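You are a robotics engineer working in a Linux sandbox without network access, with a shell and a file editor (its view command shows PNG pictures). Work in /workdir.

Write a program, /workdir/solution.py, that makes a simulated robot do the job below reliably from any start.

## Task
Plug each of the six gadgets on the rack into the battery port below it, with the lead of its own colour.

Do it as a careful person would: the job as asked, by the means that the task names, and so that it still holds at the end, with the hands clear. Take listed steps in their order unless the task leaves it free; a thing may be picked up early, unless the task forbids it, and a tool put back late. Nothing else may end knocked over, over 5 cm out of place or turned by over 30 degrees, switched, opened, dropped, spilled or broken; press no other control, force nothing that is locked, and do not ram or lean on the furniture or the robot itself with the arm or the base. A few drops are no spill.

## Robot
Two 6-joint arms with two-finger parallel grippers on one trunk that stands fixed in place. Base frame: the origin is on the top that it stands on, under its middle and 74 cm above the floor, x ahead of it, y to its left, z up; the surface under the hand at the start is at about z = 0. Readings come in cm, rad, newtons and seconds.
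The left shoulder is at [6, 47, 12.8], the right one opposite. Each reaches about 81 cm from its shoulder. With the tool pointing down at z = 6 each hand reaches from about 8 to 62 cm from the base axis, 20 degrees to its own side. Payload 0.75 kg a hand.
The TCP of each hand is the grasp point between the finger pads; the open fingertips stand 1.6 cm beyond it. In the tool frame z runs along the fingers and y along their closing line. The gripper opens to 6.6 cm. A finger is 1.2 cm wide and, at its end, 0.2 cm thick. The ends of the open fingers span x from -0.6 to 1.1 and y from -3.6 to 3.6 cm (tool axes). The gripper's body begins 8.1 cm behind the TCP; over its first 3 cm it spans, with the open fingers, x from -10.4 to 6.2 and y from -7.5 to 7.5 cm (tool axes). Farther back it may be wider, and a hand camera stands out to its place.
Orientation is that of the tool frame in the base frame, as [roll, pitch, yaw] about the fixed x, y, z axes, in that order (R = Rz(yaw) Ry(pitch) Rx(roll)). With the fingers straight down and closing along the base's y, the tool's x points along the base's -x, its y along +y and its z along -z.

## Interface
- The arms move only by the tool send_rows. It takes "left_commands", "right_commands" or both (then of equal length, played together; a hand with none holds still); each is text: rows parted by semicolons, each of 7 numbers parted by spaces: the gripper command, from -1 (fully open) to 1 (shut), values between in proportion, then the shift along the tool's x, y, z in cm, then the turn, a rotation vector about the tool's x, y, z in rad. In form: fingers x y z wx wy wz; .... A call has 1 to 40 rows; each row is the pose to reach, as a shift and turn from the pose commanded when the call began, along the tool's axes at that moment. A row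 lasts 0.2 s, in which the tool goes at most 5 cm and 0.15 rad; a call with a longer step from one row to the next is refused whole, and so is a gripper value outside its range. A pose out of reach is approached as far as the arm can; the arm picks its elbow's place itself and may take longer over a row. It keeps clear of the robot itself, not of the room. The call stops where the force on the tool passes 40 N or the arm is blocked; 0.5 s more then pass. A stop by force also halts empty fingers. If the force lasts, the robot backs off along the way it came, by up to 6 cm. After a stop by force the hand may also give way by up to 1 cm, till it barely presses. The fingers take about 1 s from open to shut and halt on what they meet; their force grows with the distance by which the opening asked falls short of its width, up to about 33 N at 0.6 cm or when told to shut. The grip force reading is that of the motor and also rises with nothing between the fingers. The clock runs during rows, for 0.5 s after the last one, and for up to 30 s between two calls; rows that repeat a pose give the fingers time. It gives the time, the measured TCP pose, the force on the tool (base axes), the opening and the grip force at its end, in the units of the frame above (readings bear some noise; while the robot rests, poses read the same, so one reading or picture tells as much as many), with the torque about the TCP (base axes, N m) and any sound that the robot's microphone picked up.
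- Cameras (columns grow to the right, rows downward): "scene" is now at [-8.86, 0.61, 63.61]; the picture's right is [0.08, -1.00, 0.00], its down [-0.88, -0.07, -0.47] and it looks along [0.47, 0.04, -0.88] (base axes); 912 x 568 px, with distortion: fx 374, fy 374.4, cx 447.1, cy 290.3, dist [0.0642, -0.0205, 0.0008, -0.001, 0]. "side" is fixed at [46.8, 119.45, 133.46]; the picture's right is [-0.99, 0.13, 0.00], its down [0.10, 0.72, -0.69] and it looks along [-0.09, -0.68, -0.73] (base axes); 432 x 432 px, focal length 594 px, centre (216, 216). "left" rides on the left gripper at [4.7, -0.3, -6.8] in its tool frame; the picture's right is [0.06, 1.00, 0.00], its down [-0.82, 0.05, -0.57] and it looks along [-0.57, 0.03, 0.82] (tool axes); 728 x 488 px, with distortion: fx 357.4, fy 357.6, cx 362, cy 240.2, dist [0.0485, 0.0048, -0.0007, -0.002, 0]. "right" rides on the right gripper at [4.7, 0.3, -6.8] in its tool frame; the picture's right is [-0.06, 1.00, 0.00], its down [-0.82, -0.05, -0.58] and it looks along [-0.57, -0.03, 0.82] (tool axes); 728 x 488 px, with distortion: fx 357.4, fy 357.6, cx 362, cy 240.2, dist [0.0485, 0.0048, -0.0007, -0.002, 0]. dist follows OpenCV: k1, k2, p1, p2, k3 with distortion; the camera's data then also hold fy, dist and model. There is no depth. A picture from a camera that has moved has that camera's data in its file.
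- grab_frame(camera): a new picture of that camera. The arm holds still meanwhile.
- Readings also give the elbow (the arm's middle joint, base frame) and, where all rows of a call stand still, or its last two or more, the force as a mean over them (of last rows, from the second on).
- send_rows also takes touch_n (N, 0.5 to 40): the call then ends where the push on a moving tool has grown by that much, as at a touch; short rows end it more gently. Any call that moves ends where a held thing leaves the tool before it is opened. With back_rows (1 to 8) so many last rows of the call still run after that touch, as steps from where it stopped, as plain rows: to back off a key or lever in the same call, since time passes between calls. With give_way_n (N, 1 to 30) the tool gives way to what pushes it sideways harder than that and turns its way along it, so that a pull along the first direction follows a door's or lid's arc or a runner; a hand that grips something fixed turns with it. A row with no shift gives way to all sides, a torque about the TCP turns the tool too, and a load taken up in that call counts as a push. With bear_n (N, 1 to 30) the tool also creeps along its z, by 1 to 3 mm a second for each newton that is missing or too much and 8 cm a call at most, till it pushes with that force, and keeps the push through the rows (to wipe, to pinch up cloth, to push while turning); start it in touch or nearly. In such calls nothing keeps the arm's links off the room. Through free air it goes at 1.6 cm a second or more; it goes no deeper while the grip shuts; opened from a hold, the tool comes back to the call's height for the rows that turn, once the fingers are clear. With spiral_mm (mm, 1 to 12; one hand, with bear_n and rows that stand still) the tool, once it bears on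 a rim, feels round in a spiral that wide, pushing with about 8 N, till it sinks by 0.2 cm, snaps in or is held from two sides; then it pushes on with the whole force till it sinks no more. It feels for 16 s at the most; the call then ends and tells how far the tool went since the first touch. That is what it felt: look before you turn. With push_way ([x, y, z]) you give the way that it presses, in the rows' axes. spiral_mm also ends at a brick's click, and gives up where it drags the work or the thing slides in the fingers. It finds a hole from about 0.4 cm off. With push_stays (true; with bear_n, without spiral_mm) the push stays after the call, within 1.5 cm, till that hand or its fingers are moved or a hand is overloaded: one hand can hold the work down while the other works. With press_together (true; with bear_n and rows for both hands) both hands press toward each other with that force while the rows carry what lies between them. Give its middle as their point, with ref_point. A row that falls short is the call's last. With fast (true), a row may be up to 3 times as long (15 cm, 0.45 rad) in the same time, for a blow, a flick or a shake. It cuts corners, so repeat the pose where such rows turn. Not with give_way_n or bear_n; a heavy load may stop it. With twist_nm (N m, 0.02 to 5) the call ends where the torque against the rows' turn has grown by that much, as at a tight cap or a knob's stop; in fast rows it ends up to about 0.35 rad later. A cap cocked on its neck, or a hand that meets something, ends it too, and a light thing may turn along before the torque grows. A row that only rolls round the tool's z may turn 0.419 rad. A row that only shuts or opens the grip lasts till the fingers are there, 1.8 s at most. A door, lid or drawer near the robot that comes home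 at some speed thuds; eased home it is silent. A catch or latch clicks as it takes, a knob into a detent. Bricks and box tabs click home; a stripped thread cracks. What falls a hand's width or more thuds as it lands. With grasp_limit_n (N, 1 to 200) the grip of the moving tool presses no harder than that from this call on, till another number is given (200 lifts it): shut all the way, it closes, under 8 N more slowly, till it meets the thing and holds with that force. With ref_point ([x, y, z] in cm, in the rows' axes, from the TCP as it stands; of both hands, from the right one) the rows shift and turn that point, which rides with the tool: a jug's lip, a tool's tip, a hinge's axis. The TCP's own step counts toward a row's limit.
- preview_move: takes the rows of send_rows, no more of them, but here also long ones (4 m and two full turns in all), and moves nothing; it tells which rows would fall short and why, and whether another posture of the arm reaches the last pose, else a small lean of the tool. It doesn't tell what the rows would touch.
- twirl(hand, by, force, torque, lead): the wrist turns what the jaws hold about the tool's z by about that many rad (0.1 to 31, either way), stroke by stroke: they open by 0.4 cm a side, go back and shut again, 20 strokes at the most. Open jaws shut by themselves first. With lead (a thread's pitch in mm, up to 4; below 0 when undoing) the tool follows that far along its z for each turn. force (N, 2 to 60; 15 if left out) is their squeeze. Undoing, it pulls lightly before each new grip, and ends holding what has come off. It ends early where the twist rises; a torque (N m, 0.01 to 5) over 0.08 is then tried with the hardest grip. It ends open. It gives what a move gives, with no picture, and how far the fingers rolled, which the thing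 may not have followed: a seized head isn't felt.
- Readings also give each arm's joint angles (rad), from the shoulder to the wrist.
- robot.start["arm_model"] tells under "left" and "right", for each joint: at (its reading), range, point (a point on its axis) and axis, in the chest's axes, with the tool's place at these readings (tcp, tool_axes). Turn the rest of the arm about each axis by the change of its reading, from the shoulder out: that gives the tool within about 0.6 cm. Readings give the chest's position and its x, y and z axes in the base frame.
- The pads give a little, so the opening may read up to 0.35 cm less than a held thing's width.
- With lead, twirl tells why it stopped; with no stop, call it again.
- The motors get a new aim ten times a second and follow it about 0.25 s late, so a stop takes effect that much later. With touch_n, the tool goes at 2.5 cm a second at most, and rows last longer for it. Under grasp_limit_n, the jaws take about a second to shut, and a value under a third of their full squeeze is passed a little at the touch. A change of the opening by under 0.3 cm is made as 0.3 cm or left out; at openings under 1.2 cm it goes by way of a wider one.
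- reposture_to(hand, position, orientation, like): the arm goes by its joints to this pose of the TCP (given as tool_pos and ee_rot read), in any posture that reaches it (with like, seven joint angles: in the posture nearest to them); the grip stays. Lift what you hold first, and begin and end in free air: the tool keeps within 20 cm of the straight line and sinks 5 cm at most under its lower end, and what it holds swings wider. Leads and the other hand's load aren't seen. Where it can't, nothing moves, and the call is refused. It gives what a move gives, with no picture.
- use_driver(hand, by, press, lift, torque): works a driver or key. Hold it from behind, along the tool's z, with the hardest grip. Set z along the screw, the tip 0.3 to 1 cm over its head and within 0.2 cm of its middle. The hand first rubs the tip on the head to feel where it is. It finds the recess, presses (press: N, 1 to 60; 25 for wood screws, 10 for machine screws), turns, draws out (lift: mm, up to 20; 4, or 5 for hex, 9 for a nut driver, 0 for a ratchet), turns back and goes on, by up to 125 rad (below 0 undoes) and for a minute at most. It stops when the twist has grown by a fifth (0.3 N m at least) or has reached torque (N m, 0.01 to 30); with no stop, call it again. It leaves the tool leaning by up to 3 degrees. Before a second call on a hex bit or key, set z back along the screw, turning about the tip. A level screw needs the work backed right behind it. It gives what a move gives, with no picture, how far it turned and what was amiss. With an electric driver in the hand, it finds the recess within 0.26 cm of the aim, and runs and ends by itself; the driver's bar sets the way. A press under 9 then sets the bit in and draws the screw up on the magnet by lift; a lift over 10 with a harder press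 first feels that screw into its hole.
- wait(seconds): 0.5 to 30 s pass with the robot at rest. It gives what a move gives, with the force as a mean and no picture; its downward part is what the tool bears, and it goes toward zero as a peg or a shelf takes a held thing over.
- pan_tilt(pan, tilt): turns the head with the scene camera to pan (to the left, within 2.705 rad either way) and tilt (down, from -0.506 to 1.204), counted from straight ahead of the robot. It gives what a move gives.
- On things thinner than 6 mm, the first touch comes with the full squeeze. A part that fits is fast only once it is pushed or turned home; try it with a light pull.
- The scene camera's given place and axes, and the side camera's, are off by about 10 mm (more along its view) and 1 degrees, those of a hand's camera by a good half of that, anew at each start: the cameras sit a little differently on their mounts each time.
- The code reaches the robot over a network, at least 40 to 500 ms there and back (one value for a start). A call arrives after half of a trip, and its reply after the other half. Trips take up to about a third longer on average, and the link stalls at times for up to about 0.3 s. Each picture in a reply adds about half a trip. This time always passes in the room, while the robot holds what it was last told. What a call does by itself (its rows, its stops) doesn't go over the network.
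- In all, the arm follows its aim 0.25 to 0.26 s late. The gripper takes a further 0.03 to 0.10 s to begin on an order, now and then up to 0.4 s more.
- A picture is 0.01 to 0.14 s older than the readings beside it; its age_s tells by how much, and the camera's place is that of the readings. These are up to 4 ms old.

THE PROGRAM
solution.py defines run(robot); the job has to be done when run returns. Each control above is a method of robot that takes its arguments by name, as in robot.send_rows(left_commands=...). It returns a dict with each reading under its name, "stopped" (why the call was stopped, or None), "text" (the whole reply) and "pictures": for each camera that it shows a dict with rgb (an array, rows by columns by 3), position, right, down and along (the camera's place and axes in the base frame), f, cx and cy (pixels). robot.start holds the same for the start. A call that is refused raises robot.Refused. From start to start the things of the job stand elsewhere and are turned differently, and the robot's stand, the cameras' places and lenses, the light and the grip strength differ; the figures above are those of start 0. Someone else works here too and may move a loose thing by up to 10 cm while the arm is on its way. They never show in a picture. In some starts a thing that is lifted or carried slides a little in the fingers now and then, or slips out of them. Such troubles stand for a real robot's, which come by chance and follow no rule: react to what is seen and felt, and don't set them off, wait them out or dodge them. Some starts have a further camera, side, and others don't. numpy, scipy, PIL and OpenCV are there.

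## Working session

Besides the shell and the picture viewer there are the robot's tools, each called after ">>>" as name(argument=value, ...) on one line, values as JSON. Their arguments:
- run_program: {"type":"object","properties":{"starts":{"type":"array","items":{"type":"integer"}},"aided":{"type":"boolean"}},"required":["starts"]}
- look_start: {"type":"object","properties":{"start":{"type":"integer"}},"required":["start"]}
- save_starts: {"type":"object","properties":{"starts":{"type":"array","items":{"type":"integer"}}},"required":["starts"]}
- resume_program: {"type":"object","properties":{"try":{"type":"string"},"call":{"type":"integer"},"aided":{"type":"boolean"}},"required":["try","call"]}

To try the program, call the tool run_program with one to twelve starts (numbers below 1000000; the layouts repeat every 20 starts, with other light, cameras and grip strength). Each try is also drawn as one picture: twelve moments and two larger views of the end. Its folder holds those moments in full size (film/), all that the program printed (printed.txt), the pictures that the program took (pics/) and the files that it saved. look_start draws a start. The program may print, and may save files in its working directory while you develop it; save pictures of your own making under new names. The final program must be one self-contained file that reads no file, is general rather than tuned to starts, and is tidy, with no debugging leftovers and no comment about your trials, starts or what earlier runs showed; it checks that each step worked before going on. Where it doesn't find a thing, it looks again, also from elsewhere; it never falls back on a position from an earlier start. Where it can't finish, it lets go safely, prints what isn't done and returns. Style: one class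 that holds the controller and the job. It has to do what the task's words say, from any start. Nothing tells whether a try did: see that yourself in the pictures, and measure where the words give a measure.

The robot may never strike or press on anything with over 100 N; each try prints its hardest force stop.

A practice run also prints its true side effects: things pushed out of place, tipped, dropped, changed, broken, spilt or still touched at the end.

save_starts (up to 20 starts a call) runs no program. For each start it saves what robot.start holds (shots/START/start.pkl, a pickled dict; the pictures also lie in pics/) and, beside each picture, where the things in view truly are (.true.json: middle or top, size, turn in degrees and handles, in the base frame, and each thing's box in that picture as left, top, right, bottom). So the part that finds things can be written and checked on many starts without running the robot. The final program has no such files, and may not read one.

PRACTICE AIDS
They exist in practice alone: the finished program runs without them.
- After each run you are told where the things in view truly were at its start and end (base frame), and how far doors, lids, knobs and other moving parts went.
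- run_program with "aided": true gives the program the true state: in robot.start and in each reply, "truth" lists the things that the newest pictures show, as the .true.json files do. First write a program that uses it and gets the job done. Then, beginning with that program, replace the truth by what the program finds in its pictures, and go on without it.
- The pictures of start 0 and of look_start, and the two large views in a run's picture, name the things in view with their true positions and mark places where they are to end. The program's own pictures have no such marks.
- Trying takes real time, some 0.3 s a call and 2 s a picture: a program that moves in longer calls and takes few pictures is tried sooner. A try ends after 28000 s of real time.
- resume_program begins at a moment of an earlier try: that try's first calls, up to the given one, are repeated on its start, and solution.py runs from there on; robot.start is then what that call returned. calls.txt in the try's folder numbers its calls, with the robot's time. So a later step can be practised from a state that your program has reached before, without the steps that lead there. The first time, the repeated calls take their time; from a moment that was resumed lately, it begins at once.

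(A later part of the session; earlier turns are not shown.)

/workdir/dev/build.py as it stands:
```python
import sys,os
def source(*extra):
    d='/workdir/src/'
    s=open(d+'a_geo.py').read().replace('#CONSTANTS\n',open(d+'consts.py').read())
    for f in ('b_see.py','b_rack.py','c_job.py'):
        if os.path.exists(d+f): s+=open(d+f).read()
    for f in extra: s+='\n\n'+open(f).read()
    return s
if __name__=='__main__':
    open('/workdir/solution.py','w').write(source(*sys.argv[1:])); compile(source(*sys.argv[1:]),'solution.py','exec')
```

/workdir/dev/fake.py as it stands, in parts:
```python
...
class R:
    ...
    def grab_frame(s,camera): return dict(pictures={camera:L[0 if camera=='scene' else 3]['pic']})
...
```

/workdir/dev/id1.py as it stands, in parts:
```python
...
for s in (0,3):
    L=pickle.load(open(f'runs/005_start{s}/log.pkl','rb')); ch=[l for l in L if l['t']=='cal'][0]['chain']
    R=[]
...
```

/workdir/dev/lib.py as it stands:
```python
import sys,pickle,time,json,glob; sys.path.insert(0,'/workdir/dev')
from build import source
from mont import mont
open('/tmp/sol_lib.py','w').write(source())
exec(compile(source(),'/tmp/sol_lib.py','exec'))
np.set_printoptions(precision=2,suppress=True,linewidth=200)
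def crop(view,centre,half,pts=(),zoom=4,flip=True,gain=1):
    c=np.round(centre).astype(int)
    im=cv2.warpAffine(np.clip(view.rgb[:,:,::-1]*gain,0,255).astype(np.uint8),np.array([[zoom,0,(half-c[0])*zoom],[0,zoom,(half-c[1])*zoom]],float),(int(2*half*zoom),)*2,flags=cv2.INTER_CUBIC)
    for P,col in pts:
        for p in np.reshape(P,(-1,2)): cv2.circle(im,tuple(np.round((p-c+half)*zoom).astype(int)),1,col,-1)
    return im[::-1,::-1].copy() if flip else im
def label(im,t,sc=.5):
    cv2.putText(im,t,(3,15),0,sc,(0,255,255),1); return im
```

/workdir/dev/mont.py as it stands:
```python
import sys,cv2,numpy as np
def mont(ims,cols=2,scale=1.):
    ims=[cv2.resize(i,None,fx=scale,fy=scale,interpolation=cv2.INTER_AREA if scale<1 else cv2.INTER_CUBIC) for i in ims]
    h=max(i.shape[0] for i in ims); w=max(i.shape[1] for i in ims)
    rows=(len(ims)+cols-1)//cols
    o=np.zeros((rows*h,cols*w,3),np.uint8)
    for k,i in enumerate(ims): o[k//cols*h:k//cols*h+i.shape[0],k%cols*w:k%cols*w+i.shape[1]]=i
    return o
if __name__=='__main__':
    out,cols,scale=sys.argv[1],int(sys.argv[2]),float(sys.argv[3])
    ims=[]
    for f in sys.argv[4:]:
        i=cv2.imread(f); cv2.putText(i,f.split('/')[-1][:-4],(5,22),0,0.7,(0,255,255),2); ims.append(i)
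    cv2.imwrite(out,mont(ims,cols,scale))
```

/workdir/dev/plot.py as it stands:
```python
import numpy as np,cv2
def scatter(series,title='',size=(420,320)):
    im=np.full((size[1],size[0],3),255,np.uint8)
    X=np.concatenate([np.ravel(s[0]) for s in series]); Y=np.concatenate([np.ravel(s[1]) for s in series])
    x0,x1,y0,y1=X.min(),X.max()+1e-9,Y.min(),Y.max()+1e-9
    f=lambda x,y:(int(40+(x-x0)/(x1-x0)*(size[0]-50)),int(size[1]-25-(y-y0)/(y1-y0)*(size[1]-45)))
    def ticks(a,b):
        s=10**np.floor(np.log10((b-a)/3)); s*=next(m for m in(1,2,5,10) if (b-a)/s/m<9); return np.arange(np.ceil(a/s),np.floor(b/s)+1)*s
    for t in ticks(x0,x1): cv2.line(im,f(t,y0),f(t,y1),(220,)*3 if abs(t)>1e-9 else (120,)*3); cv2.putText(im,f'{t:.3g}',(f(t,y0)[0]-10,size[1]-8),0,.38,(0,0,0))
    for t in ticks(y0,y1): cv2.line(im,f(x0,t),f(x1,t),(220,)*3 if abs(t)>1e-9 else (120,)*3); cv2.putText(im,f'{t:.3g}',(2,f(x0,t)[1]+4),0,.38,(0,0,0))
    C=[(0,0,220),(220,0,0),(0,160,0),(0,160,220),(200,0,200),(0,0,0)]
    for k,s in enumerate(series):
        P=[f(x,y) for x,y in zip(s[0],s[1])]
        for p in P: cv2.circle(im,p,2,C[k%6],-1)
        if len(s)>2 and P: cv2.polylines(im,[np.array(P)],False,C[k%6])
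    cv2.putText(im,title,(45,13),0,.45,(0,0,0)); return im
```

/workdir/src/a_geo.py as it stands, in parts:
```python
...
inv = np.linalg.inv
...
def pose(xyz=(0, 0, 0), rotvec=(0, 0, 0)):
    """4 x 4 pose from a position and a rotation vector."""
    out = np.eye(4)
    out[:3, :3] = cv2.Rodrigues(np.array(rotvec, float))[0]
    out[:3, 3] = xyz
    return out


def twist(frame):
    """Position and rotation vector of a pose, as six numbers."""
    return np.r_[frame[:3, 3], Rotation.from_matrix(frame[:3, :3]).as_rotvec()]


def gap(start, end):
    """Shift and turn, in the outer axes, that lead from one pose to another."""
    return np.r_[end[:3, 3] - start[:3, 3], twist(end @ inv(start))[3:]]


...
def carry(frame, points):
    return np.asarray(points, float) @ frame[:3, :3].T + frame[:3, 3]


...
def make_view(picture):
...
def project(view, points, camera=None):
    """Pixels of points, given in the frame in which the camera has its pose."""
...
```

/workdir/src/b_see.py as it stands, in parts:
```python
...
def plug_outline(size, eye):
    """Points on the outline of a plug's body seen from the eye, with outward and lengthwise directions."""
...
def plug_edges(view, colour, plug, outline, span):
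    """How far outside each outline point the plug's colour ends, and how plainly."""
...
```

```bash
cd /workdir; cat > dev/rl.py <<'E'
from lib import *
import os
class Run:
    def __init__(s,d):
        s.d=d=d if '/' in d else glob.glob(f'/workdir/runs/{d}')[0]; s.name=os.path.basename(d).replace('start','')
        s.L=pickle.load(open(d+'/log.pkl','rb')); s.P={l['idx']:l for l in s.L if l['t']=='pic'}
        s.files=sorted([f for f in glob.glob(d+'/pics/*.png')+glob.glob(d+'/pics/*.jpg') if not os.path.basename(f).startswith('000')],key=lambda f:int(os.path.basename(f).split('_')[0]))
        s.cal={l['arm']:l for l in s.L if l['t']=='cal'}; s.fits=[l for l in s.L if l['t']=='fit']
    def view(s,idx,T=None,wood=None):
        f=f'{s.d}/v{idx:03d}.jpg'
        if not os.path.exists(f): f=s.files[idx-1]; assert s.P[idx]['cam'] in f
        v=make_view(dict(s.P[idx]['pic'],rgb=cv2.imread(f)[:,:,::-1])); v.idx=idx; c=s.P[idx]['cam']
        if c in s.cal: v.pose=s.P[idx]['tools'][c]@s.cal[c]['mount']; v.wood=s.cal[c]['wood']
        if T is not None: v.pose=T; v.wood=wood
        return v
def fitcrop(v,colour,size,T,text,half=75,zoom=2):
    o=plug_outline(size,carry(inv(T),v.pose[:3,3])); off,pl=plug_edges(v,colour,T,o,.12)
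    return label(crop(v,project(v,T[:3,3]),half,[(project(v,carry(T,o[0]+o[1]*off[:,None]))[pl>.2],(255,0,255)),(project(v,carry(T,o[0])),(255,255,0))],zoom),text)
E
python3 - <<'E'
import sys,re; sys.path.insert(0,'dev')
from rl import *
from plot import scatter
ims=[]; W=[]
for s in (0,1,2,3):
    R=Run(f'007_start{s}'); txt=open(R.d+'/printed.txt').read().split('\n'); print(txt[0]); print(txt[1]); print(txt[2])
    for t in txt[3:14]: W.append([float(x) for x in re.findall(r'-?\d+\.\d*',t.split('|')[1])][:9])
    for f in R.fits:
        v=R.view(*f['views'][-1])
        if f['spread'][0]==1: print('   ',s,v.idx,f['colour'],f['size'][1],twist(f['pose']),round(f['share'],2))
        if s>=2: ims.append(fitcrop(v,f['colour'],f['size'],f['pose'],f"{s} {v.idx} z{f['pose'][2,3]:.2f} q{f['share']:.2f}"))
W=np.array(W); ok=W[:,6]>.075
cv2.imwrite('/tmp/m0.png',mont(ims[:22]+[scatter([(W[k,a],W[k,a+1]) for k in(~ok,ok)],'blue=in',(300,300)) for a in(1,7)],6,1))
E
```

```text
survey left [9, 7, 8, 8, 8, 6, 9, 6] rms 0.71 [ 1.9   0.3  -0.28] [ 0.25  0.25 -3.52 -0.88  0.17] [ 0.74 -0.32 -1.09] t 28.2
blue wide held [ 0.25  0.02  1.51 -0.01 -2.9   0.  ] 1.58 ([45.9, 40.0, 4.1], -91.0, 90, 1.2)
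0.9741907228737913 held [ 0.29  0.01  1.46 -0.02 -2.91  0.  ]
    0 10 blue 1.7 [ 9.22 40.64  1.33 -0.03 -0.    0.02] 0.94
    0 10 blue 1.7 [ 7.08 40.16  0.8  -0.    0.02 -2.81] 0.31
    0 10 blue 1.7 [ 4.51 41.18  1.2  -0.    0.   -3.11] 0.35
    0 11 blue 1.7 [ 9.28 40.66  1.11 -0.07  0.    0.02] 0.95
    0 16 blue 1.4 [-12.9   -1.67   0.63   0.    -0.    -0.37] 0.93
    0 16 blue 1.4 [-1.67  4.36  3.36  0.04 -0.07 -3.12] 0.46
    0 16 blue 1.4 [-15.    -0.5    0.6    0.     0.     2.62] 0.0
    0 16 blue 1.4 [-3.46  4.61  0.53 -0.    0.01 -3.13] 0.4
    0 17 blue 1.4 [-12.88  -1.66   0.56   0.01   0.01  -0.36] 0.92
survey left [7, 7, 8, 5, 10, 10, 5] rms 0.74 [ 0.2  -0.85 -0.09] [ 0.17 -0.48  1.95 -1.05  0.98] [0.41 0.46 0.18] t 31.4
orange wide held [ 0.2  -0.01  1.36 -0.   -2.92  0.  ] 1.57 ([38.7, 33.4, 4.1], -99.0, 90, 1.3)
0.9267972089735751 held [ 0.2  -0.    1.36 -0.01 -2.93  0.  ]
    1 10 orange 1.7 [ 7.3  30.58  1.33  0.   -0.   -0.15] 0.92
    1 10 orange 1.7 [ 5.13 30.54  0.74  0.01  0.01 -3.03] 0.27
    1 10 orange 1.7 [ 2.53 32.01  1.2   0.   -0.    2.97] 0.35
    1 10 orange 1.7 [ 8.16 20.73  1.17 -0.01 -0.01  1.89] 0.43
    1 11 orange 1.7 [ 7.34 30.59  1.21  0.    0.01 -0.15] 0.93
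    1 16 orange 1.3 [-0.   18.87  1.62  0.01  0.04 -2.72] 0.28
    1 16 orange 1.3 [-12.48  13.51   0.74  -0.02   0.    -0.29] 0.94
    1 16 orange 1.3 [-1.55 19.54  0.7  -0.    0.    3.09] 0.35
    1 16 orange 1.3 [-15.35  13.93   0.6    0.    -0.     2.9 ] 0.39
    1 17 orange 1.3 [-12.44  13.51   0.58  -0.04   0.01  -0.29] 0.95
survey right [6, 8, 4, 8, 3, 9, 3] rms 0.58 [ 0.1  -0.25  0.04] [-0.32  0.    0.82 -1.99 -2.81] [ 1.12  0.2  -0.32] t 28.7
yellow wide held [ 0.51 -0.    2.13 -0.   -2.9   0.  ] 1.6 None
0.9438607154733837 held [ 0.49  0.    2.15  0.   -2.91  0.  ]
    2 10 yellow 1.7 [  8.06 -28.11   1.52  -0.    -0.    -0.14] 0.92
    2 10 yellow 1.7 [  6.37 -28.21   1.19   0.    -0.    -2.93] 0.34
    2 10 yellow 1.7 [  5.4  -16.2    1.2   -0.    -0.    -2.27] 0.0
    2 10 yellow 1.7 [  3.64 -26.81   1.2    0.     0.     2.98] 0.36
    2 11 yellow 1.7 [  8.09 -28.12   1.44   0.     0.02  -0.14] 0.94
    2 16 yellow 1.3 [-13.16 -22.27   0.68  -0.03   0.01  -0.36] 0.95
    2 16 yellow 1.3 [  0.56 -16.94   1.01  -0.     0.03  -2.71] 0.3
    2 16 yellow 1.3 [-14.49 -21.57   0.32  -0.    -0.02   2.64] 0.4
    2 16 yellow 1.3 [ -2.48 -16.35   0.42   0.    -0.01   3.04] 0.35
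    2 17 yellow 1.3 [-13.07 -22.27   0.5   -0.07   0.02  -0.37] 0.86
survey right [6, 7, 7, 10, 10] rms 0.36 [-1.69  0.37  0.01] [-0.38  0.47  0.8   0.4  -0.18] [-0.13  0.38  1.19] t 29.2
yellow wide held [ 0.22 -0.01  1.39  0.01 -2.93 -0.  ] 1.58 None
0.9579642682870028 held [ 0.24 -0.01  1.36  0.02 -2.93 -0.  ]
    3 10 yellow 1.7 [ 12.07 -28.32   1.27   0.03  -0.    -0.08] 0.97
    3 10 yellow 1.7 [ 10.34 -28.55   1.08   0.    -0.    -2.87] 0.34
    3 10 yellow 1.7 [  7.6  -27.4    1.2    0.     0.     2.79] 0.0
    3 10 yellow 1.7 [ 14.6  -29.4    1.2    0.     0.    -0.35] 0.0
    3 11 yellow 1.7 [ 12.11 -28.32   1.09   0.06   0.    -0.07] 0.94
    3 16 yellow 1.3 [-12.75 -23.3    0.66   0.02  -0.    -0.38] 0.95
    3 16 yellow 1.3 [  0.25 -16.95   1.33  -0.     0.03  -2.7 ] 0.3
    3 16 yellow 1.3 [-15.49 -21.72   0.6    0.01   0.     2.72] 0.39
    3 16 yellow 1.3 [ -3.79 -17.42   0.57  -0.     0.01  -3.1 ] 0.4
    3 17 yellow 1.3 [-12.68 -23.33   0.43   0.05  -0.    -0.37] 0.95
```

View /tmp/m0.png

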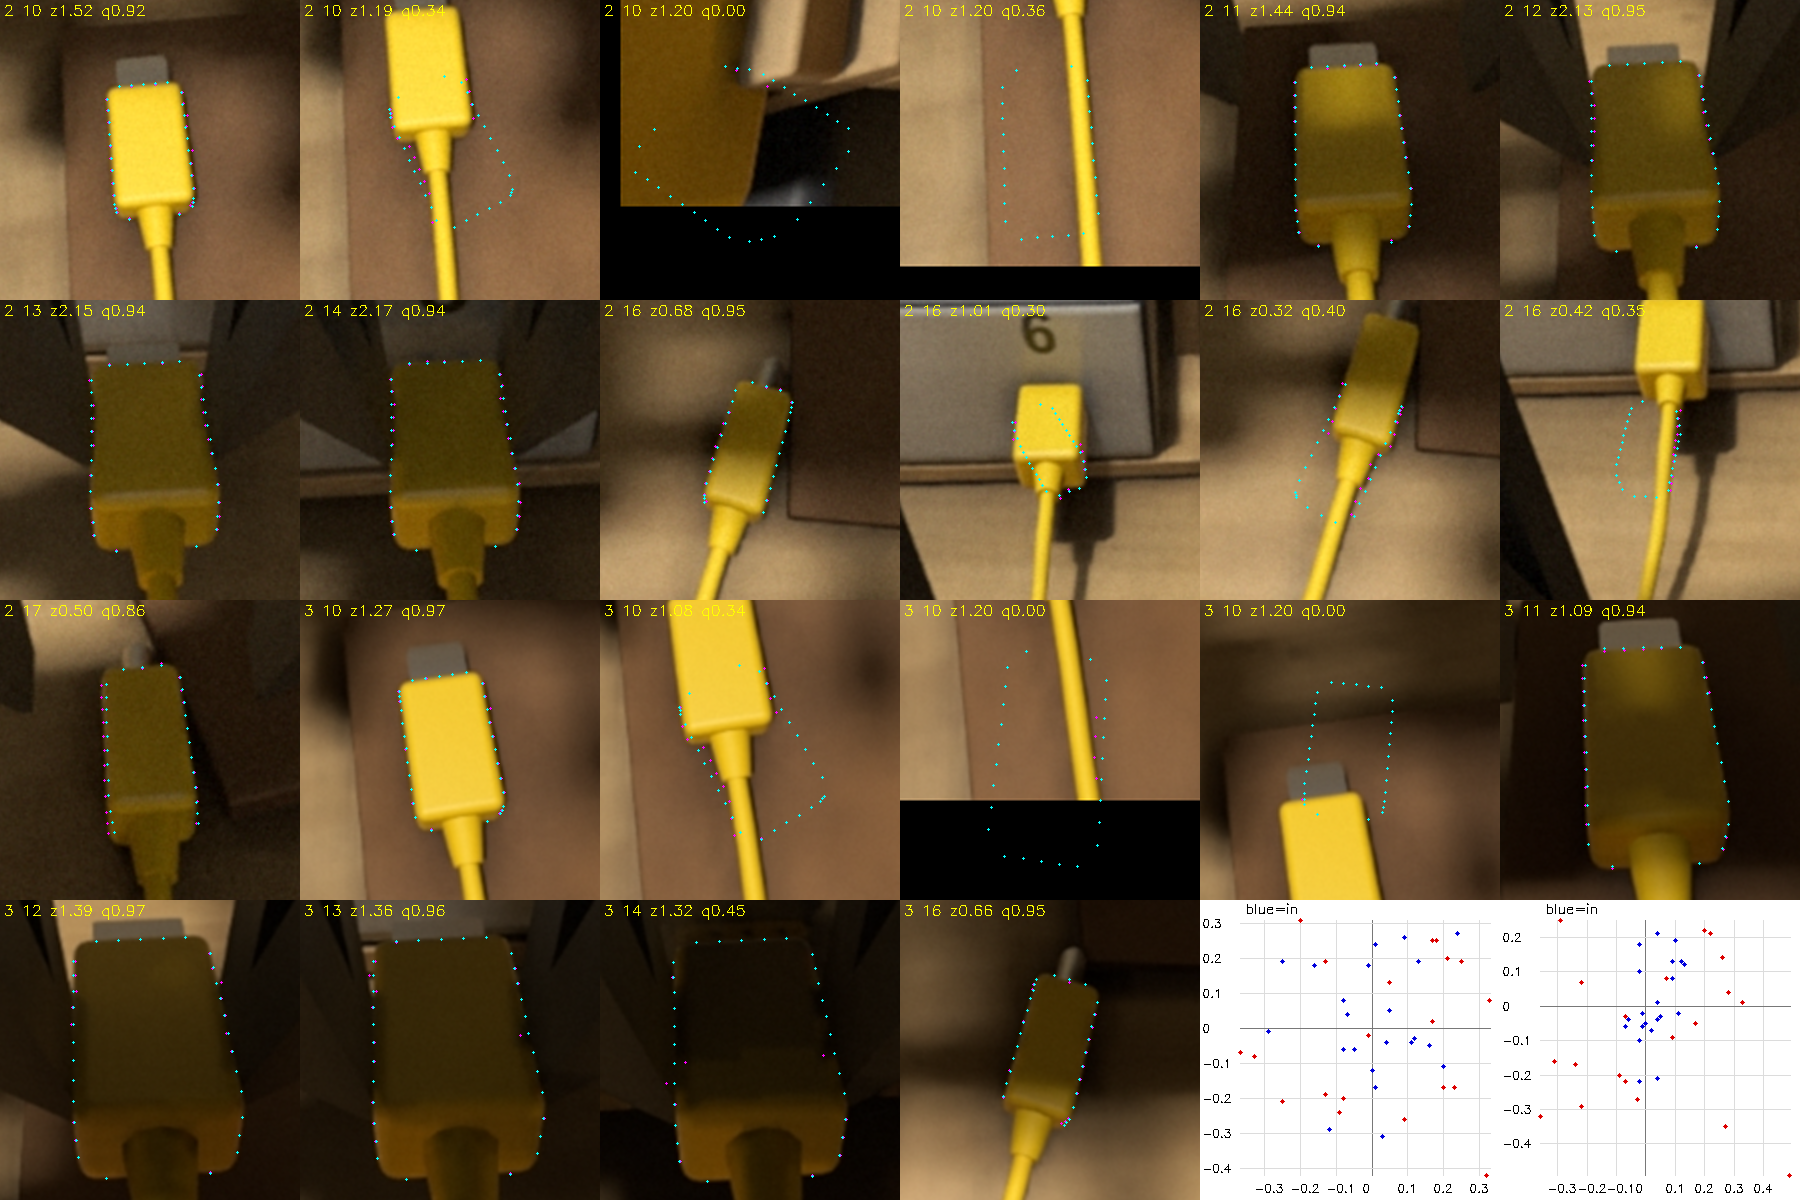

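```bash
cd /workdir; cat > dev/calls.py <<'E'
from rl import *
R=Run(sys.argv[1]); t0,t1=float(sys.argv[2]),float(sys.argv[3])
for l in R.L:
    if l['t']=='pic' and t0<=l['time']<=t1: print('   pic',l['idx'],l['cam'])
    if l['t']=='send' and t0<=l['reply']['time_s']<=t1:
        r=l['reply'];h=l['arm']
        print(r['time_s'],h[0],l['tool'][:3,3],'err',gap(l['goal'],l['tool'])[:3] if 'goal' in l else '-','F',r[h+'_contact_force'],'w',r[h+'_width'],l['q'] if len(sys.argv)>4 else '',r.get('heard',''),(r['stopped'] or '')[:90])
E
python3 dev/calls.py 007_start2 33 42 q; python3 dev/calls.py 007_start2 168 180 q; python3 - <<'E'
import sys; sys.path.insert(0,'dev')
from rl import *
R=Run('007_start2'); print(sorted(os.listdir(R.d+'/film')))
cv2.imwrite('/tmp/m0.png',mont([R.view(i).rgb[::-1,::-1,::-1].astype(np.uint8) for i in(11,12,17)]+[cv2.imread(R.d+'/film.png')[600:,:640],cv2.imread(R.d+'/film.png')[600:,640:]],3,.85))
E
```

```text
34.5 r [  7.62 -28.14   9.38] err [ 0.01 -0.12  0.18] F [0.9, 0.1, 3.0] w 6.61 [0.17 0.29 1.65 0.02 1.34 0.32]  
   pic 10 right
36.6 r [  8.17 -28.23   5.15] err [ 0.17 -0.13  0.21] F [1.5, -0.5, 3.0] w 3.19 [ 0.21  0.2   1.95 -0.09  0.84  0.37]  
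   pic 11 right
38.3 r [  8.14 -28.1    3.49] err [0.11 0.01 0.11] F [0.5, -0.1, 4.6] w 3.19 [ 0.22  0.23  1.98 -0.1   0.78  0.38]  
39.6 r [  8.22 -28.05   3.46] err [0.2  0.05 0.59] F [-2.1, -1.7, 15.5] w 3.19 [ 0.21  0.23  1.98 -0.09  0.77  0.38]  
41.1 r [  8.23 -28.06   3.46] err - F [-4.5, -3.1, 17.7] w 1.6 [ 0.21  0.23  1.98 -0.09  0.77  0.38]  
169.0 r [ -5.34 -17.42  12.31] err [0.14 0.09 0.15] F [4.3, 3.6, 0.4] w 2.96 [ 0.68 -0.21  2.19 -0.17  1.01  0.73]  
   pic 15 right
171.1 r [-12.89 -21.37   8.7 ] err [0.11 0.13 0.1 ] F [0.6, 0.3, 3.0] w 6.57 [ 0.56 -0.26  2.34  0.04  1.18  0.51]  
   pic 16 right
173.6 r [-13.12 -22.18   4.25] err [0.09 0.06 0.14] F [0.9, 0.7, 2.3] w 3.19 [ 0.73 -0.3   2.58 -0.26  0.81  1.24]  
   pic 17 right
175.5 r [-13.09 -22.19   2.44] err [0.04 0.06 0.01] F [-1.9, 1.1, 6.0] w 3.19 [ 0.73 -0.24  2.61 -0.28  0.73  1.27]  
177.1 r [-13.07 -22.17   2.44] err - F [-1.5, -1.7, 7.8] w 3.23 [ 0.73 -0.24  2.61 -0.29  0.73  1.28]  stopped in row 3 (right hand): the force on the tool passed its limit at 43 N (the reading
['00_0s.png', '01_9s.png', '02_26s.png', '03_38s.png', '04_60s.png', '05_77s.png', '06_88s.png', '07_106s.png', '08_120s.png', '09_134s.png', '10_160s.png', '11_177s.png']
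```

View /tmp/m0.png

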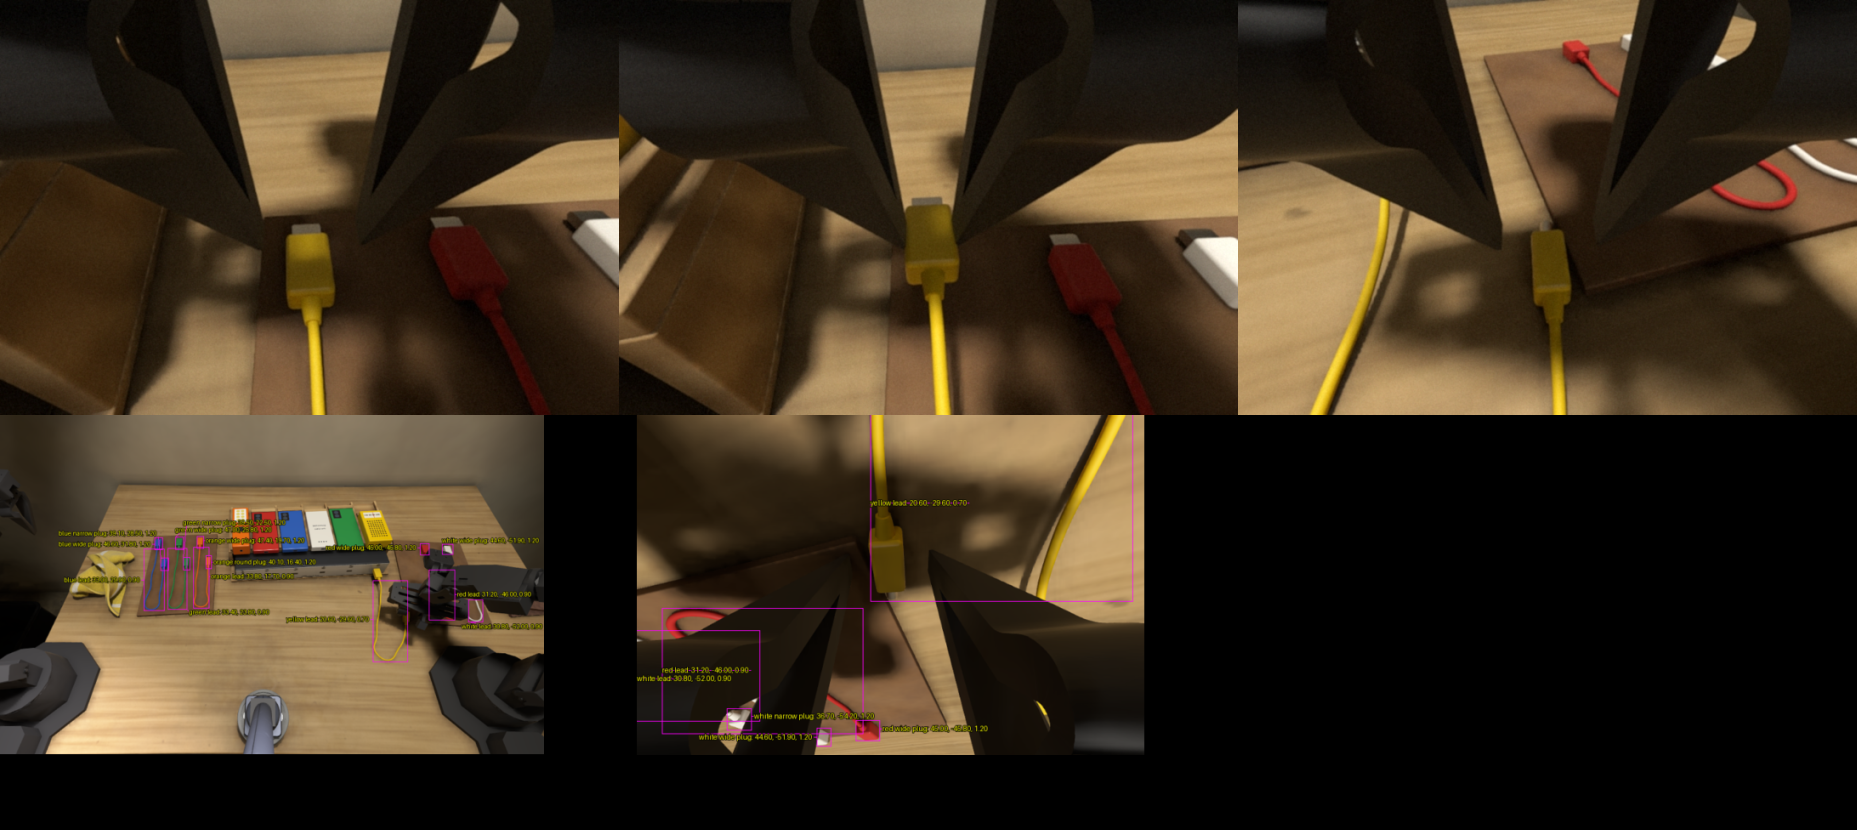

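```bash
cd /workdir; python3 - <<'E'
import sys; sys.path.insert(0,'dev')
from rl import *
ims=[]
def grid(v,lines,flip=True):
    im=cv2.resize(np.clip(v.rgb[:,:,::-1]*1.4,0,255).astype(np.uint8),None,fx=1.25,fy=1.25)
    for a,b,c in lines: cv2.polylines(im,[np.round(project(v,np.linspace(a,b,12))*1.25).astype(int)],False,c)
    return im[::-1,::-1] if flip else im
for run,i,sg in(('007_start2',3,-1),('007_start1',3,1)):
    R=Run(run); v=R.view(i)
    ims.append(grid(v,[((3.7,sg*y,0),(3.7,sg*y,12),(0,255,255)) for y in(20,21,22,23)]+[((3.7,sg*19,z),(3.7,sg*23,z),(255,255,0)) for z in(6,7,8,9,10,11)]))
R=Run('007_start2'); ims.append(cv2.resize(cv2.imread(R.d+'/film/03_38s.png')[60:330,450:850],None,fx=2.2,fy=2.2))
st=pickle.load(open('shots/0/start.pkl','rb')); v=make_view(st['pictures']['scene']); h='right'
T=pose(st[h+'_tool_pos'],Rotation.from_euler('xyz',st[h+'_ee_rot']).as_rotvec())
ims.append(crop(v,project(v,carry(T,(0,0,-4))),75,[(project(v,carry(T,[(0.5,y,z) for y in range(-9,10) for z in np.arange(1.6,-11,-1)])),(0,255,255))],4,False,1.8))
cv2.imwrite('/tmp/m0.png',mont(ims,2,1))
E
```

```text
(no output)
```

View /tmp/m0.png

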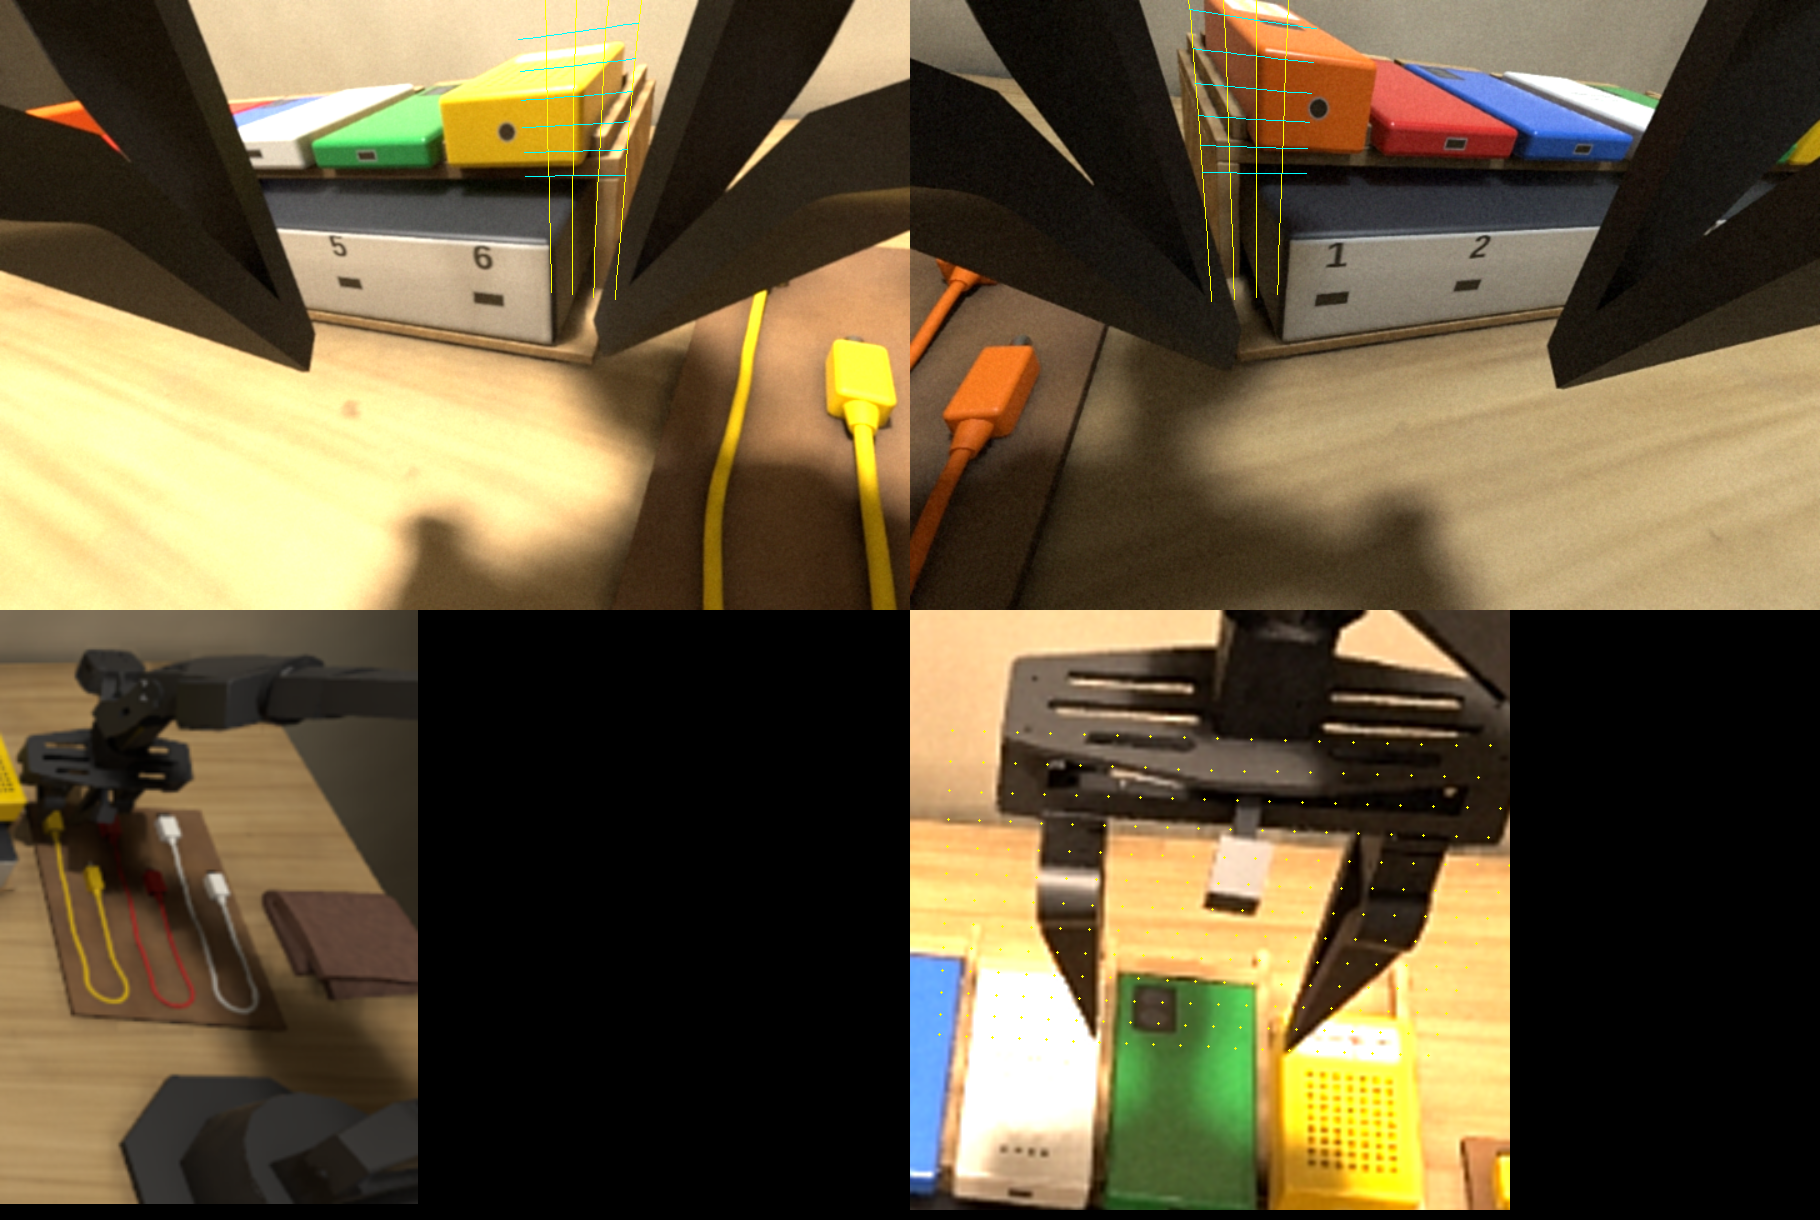

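```bash
cd /workdir; sed -n 28,36p runs/007_start2/calls.txt | cut -c1-120; cat > solution.py <<'E'
def run(robot):
    r = robot.start
    print(r['time_s'], r['right_tool_pos'], r['right_contact_force'], r['right_wrist_torque'])
    for c in ('scene', 'left', 'right'): robot.grab_frame(camera=c)
E
```

```text
28 38.3 s send_rows
29 39.6 s send_rows
30 41.1 s send_rows
31 42.5 s send_rows
32 42.7 s grab_frame
33 48.5 s send_rows
34 51.9 s send_rows
35 59.6 s send_rows
36 59.8 s grab_frame
```

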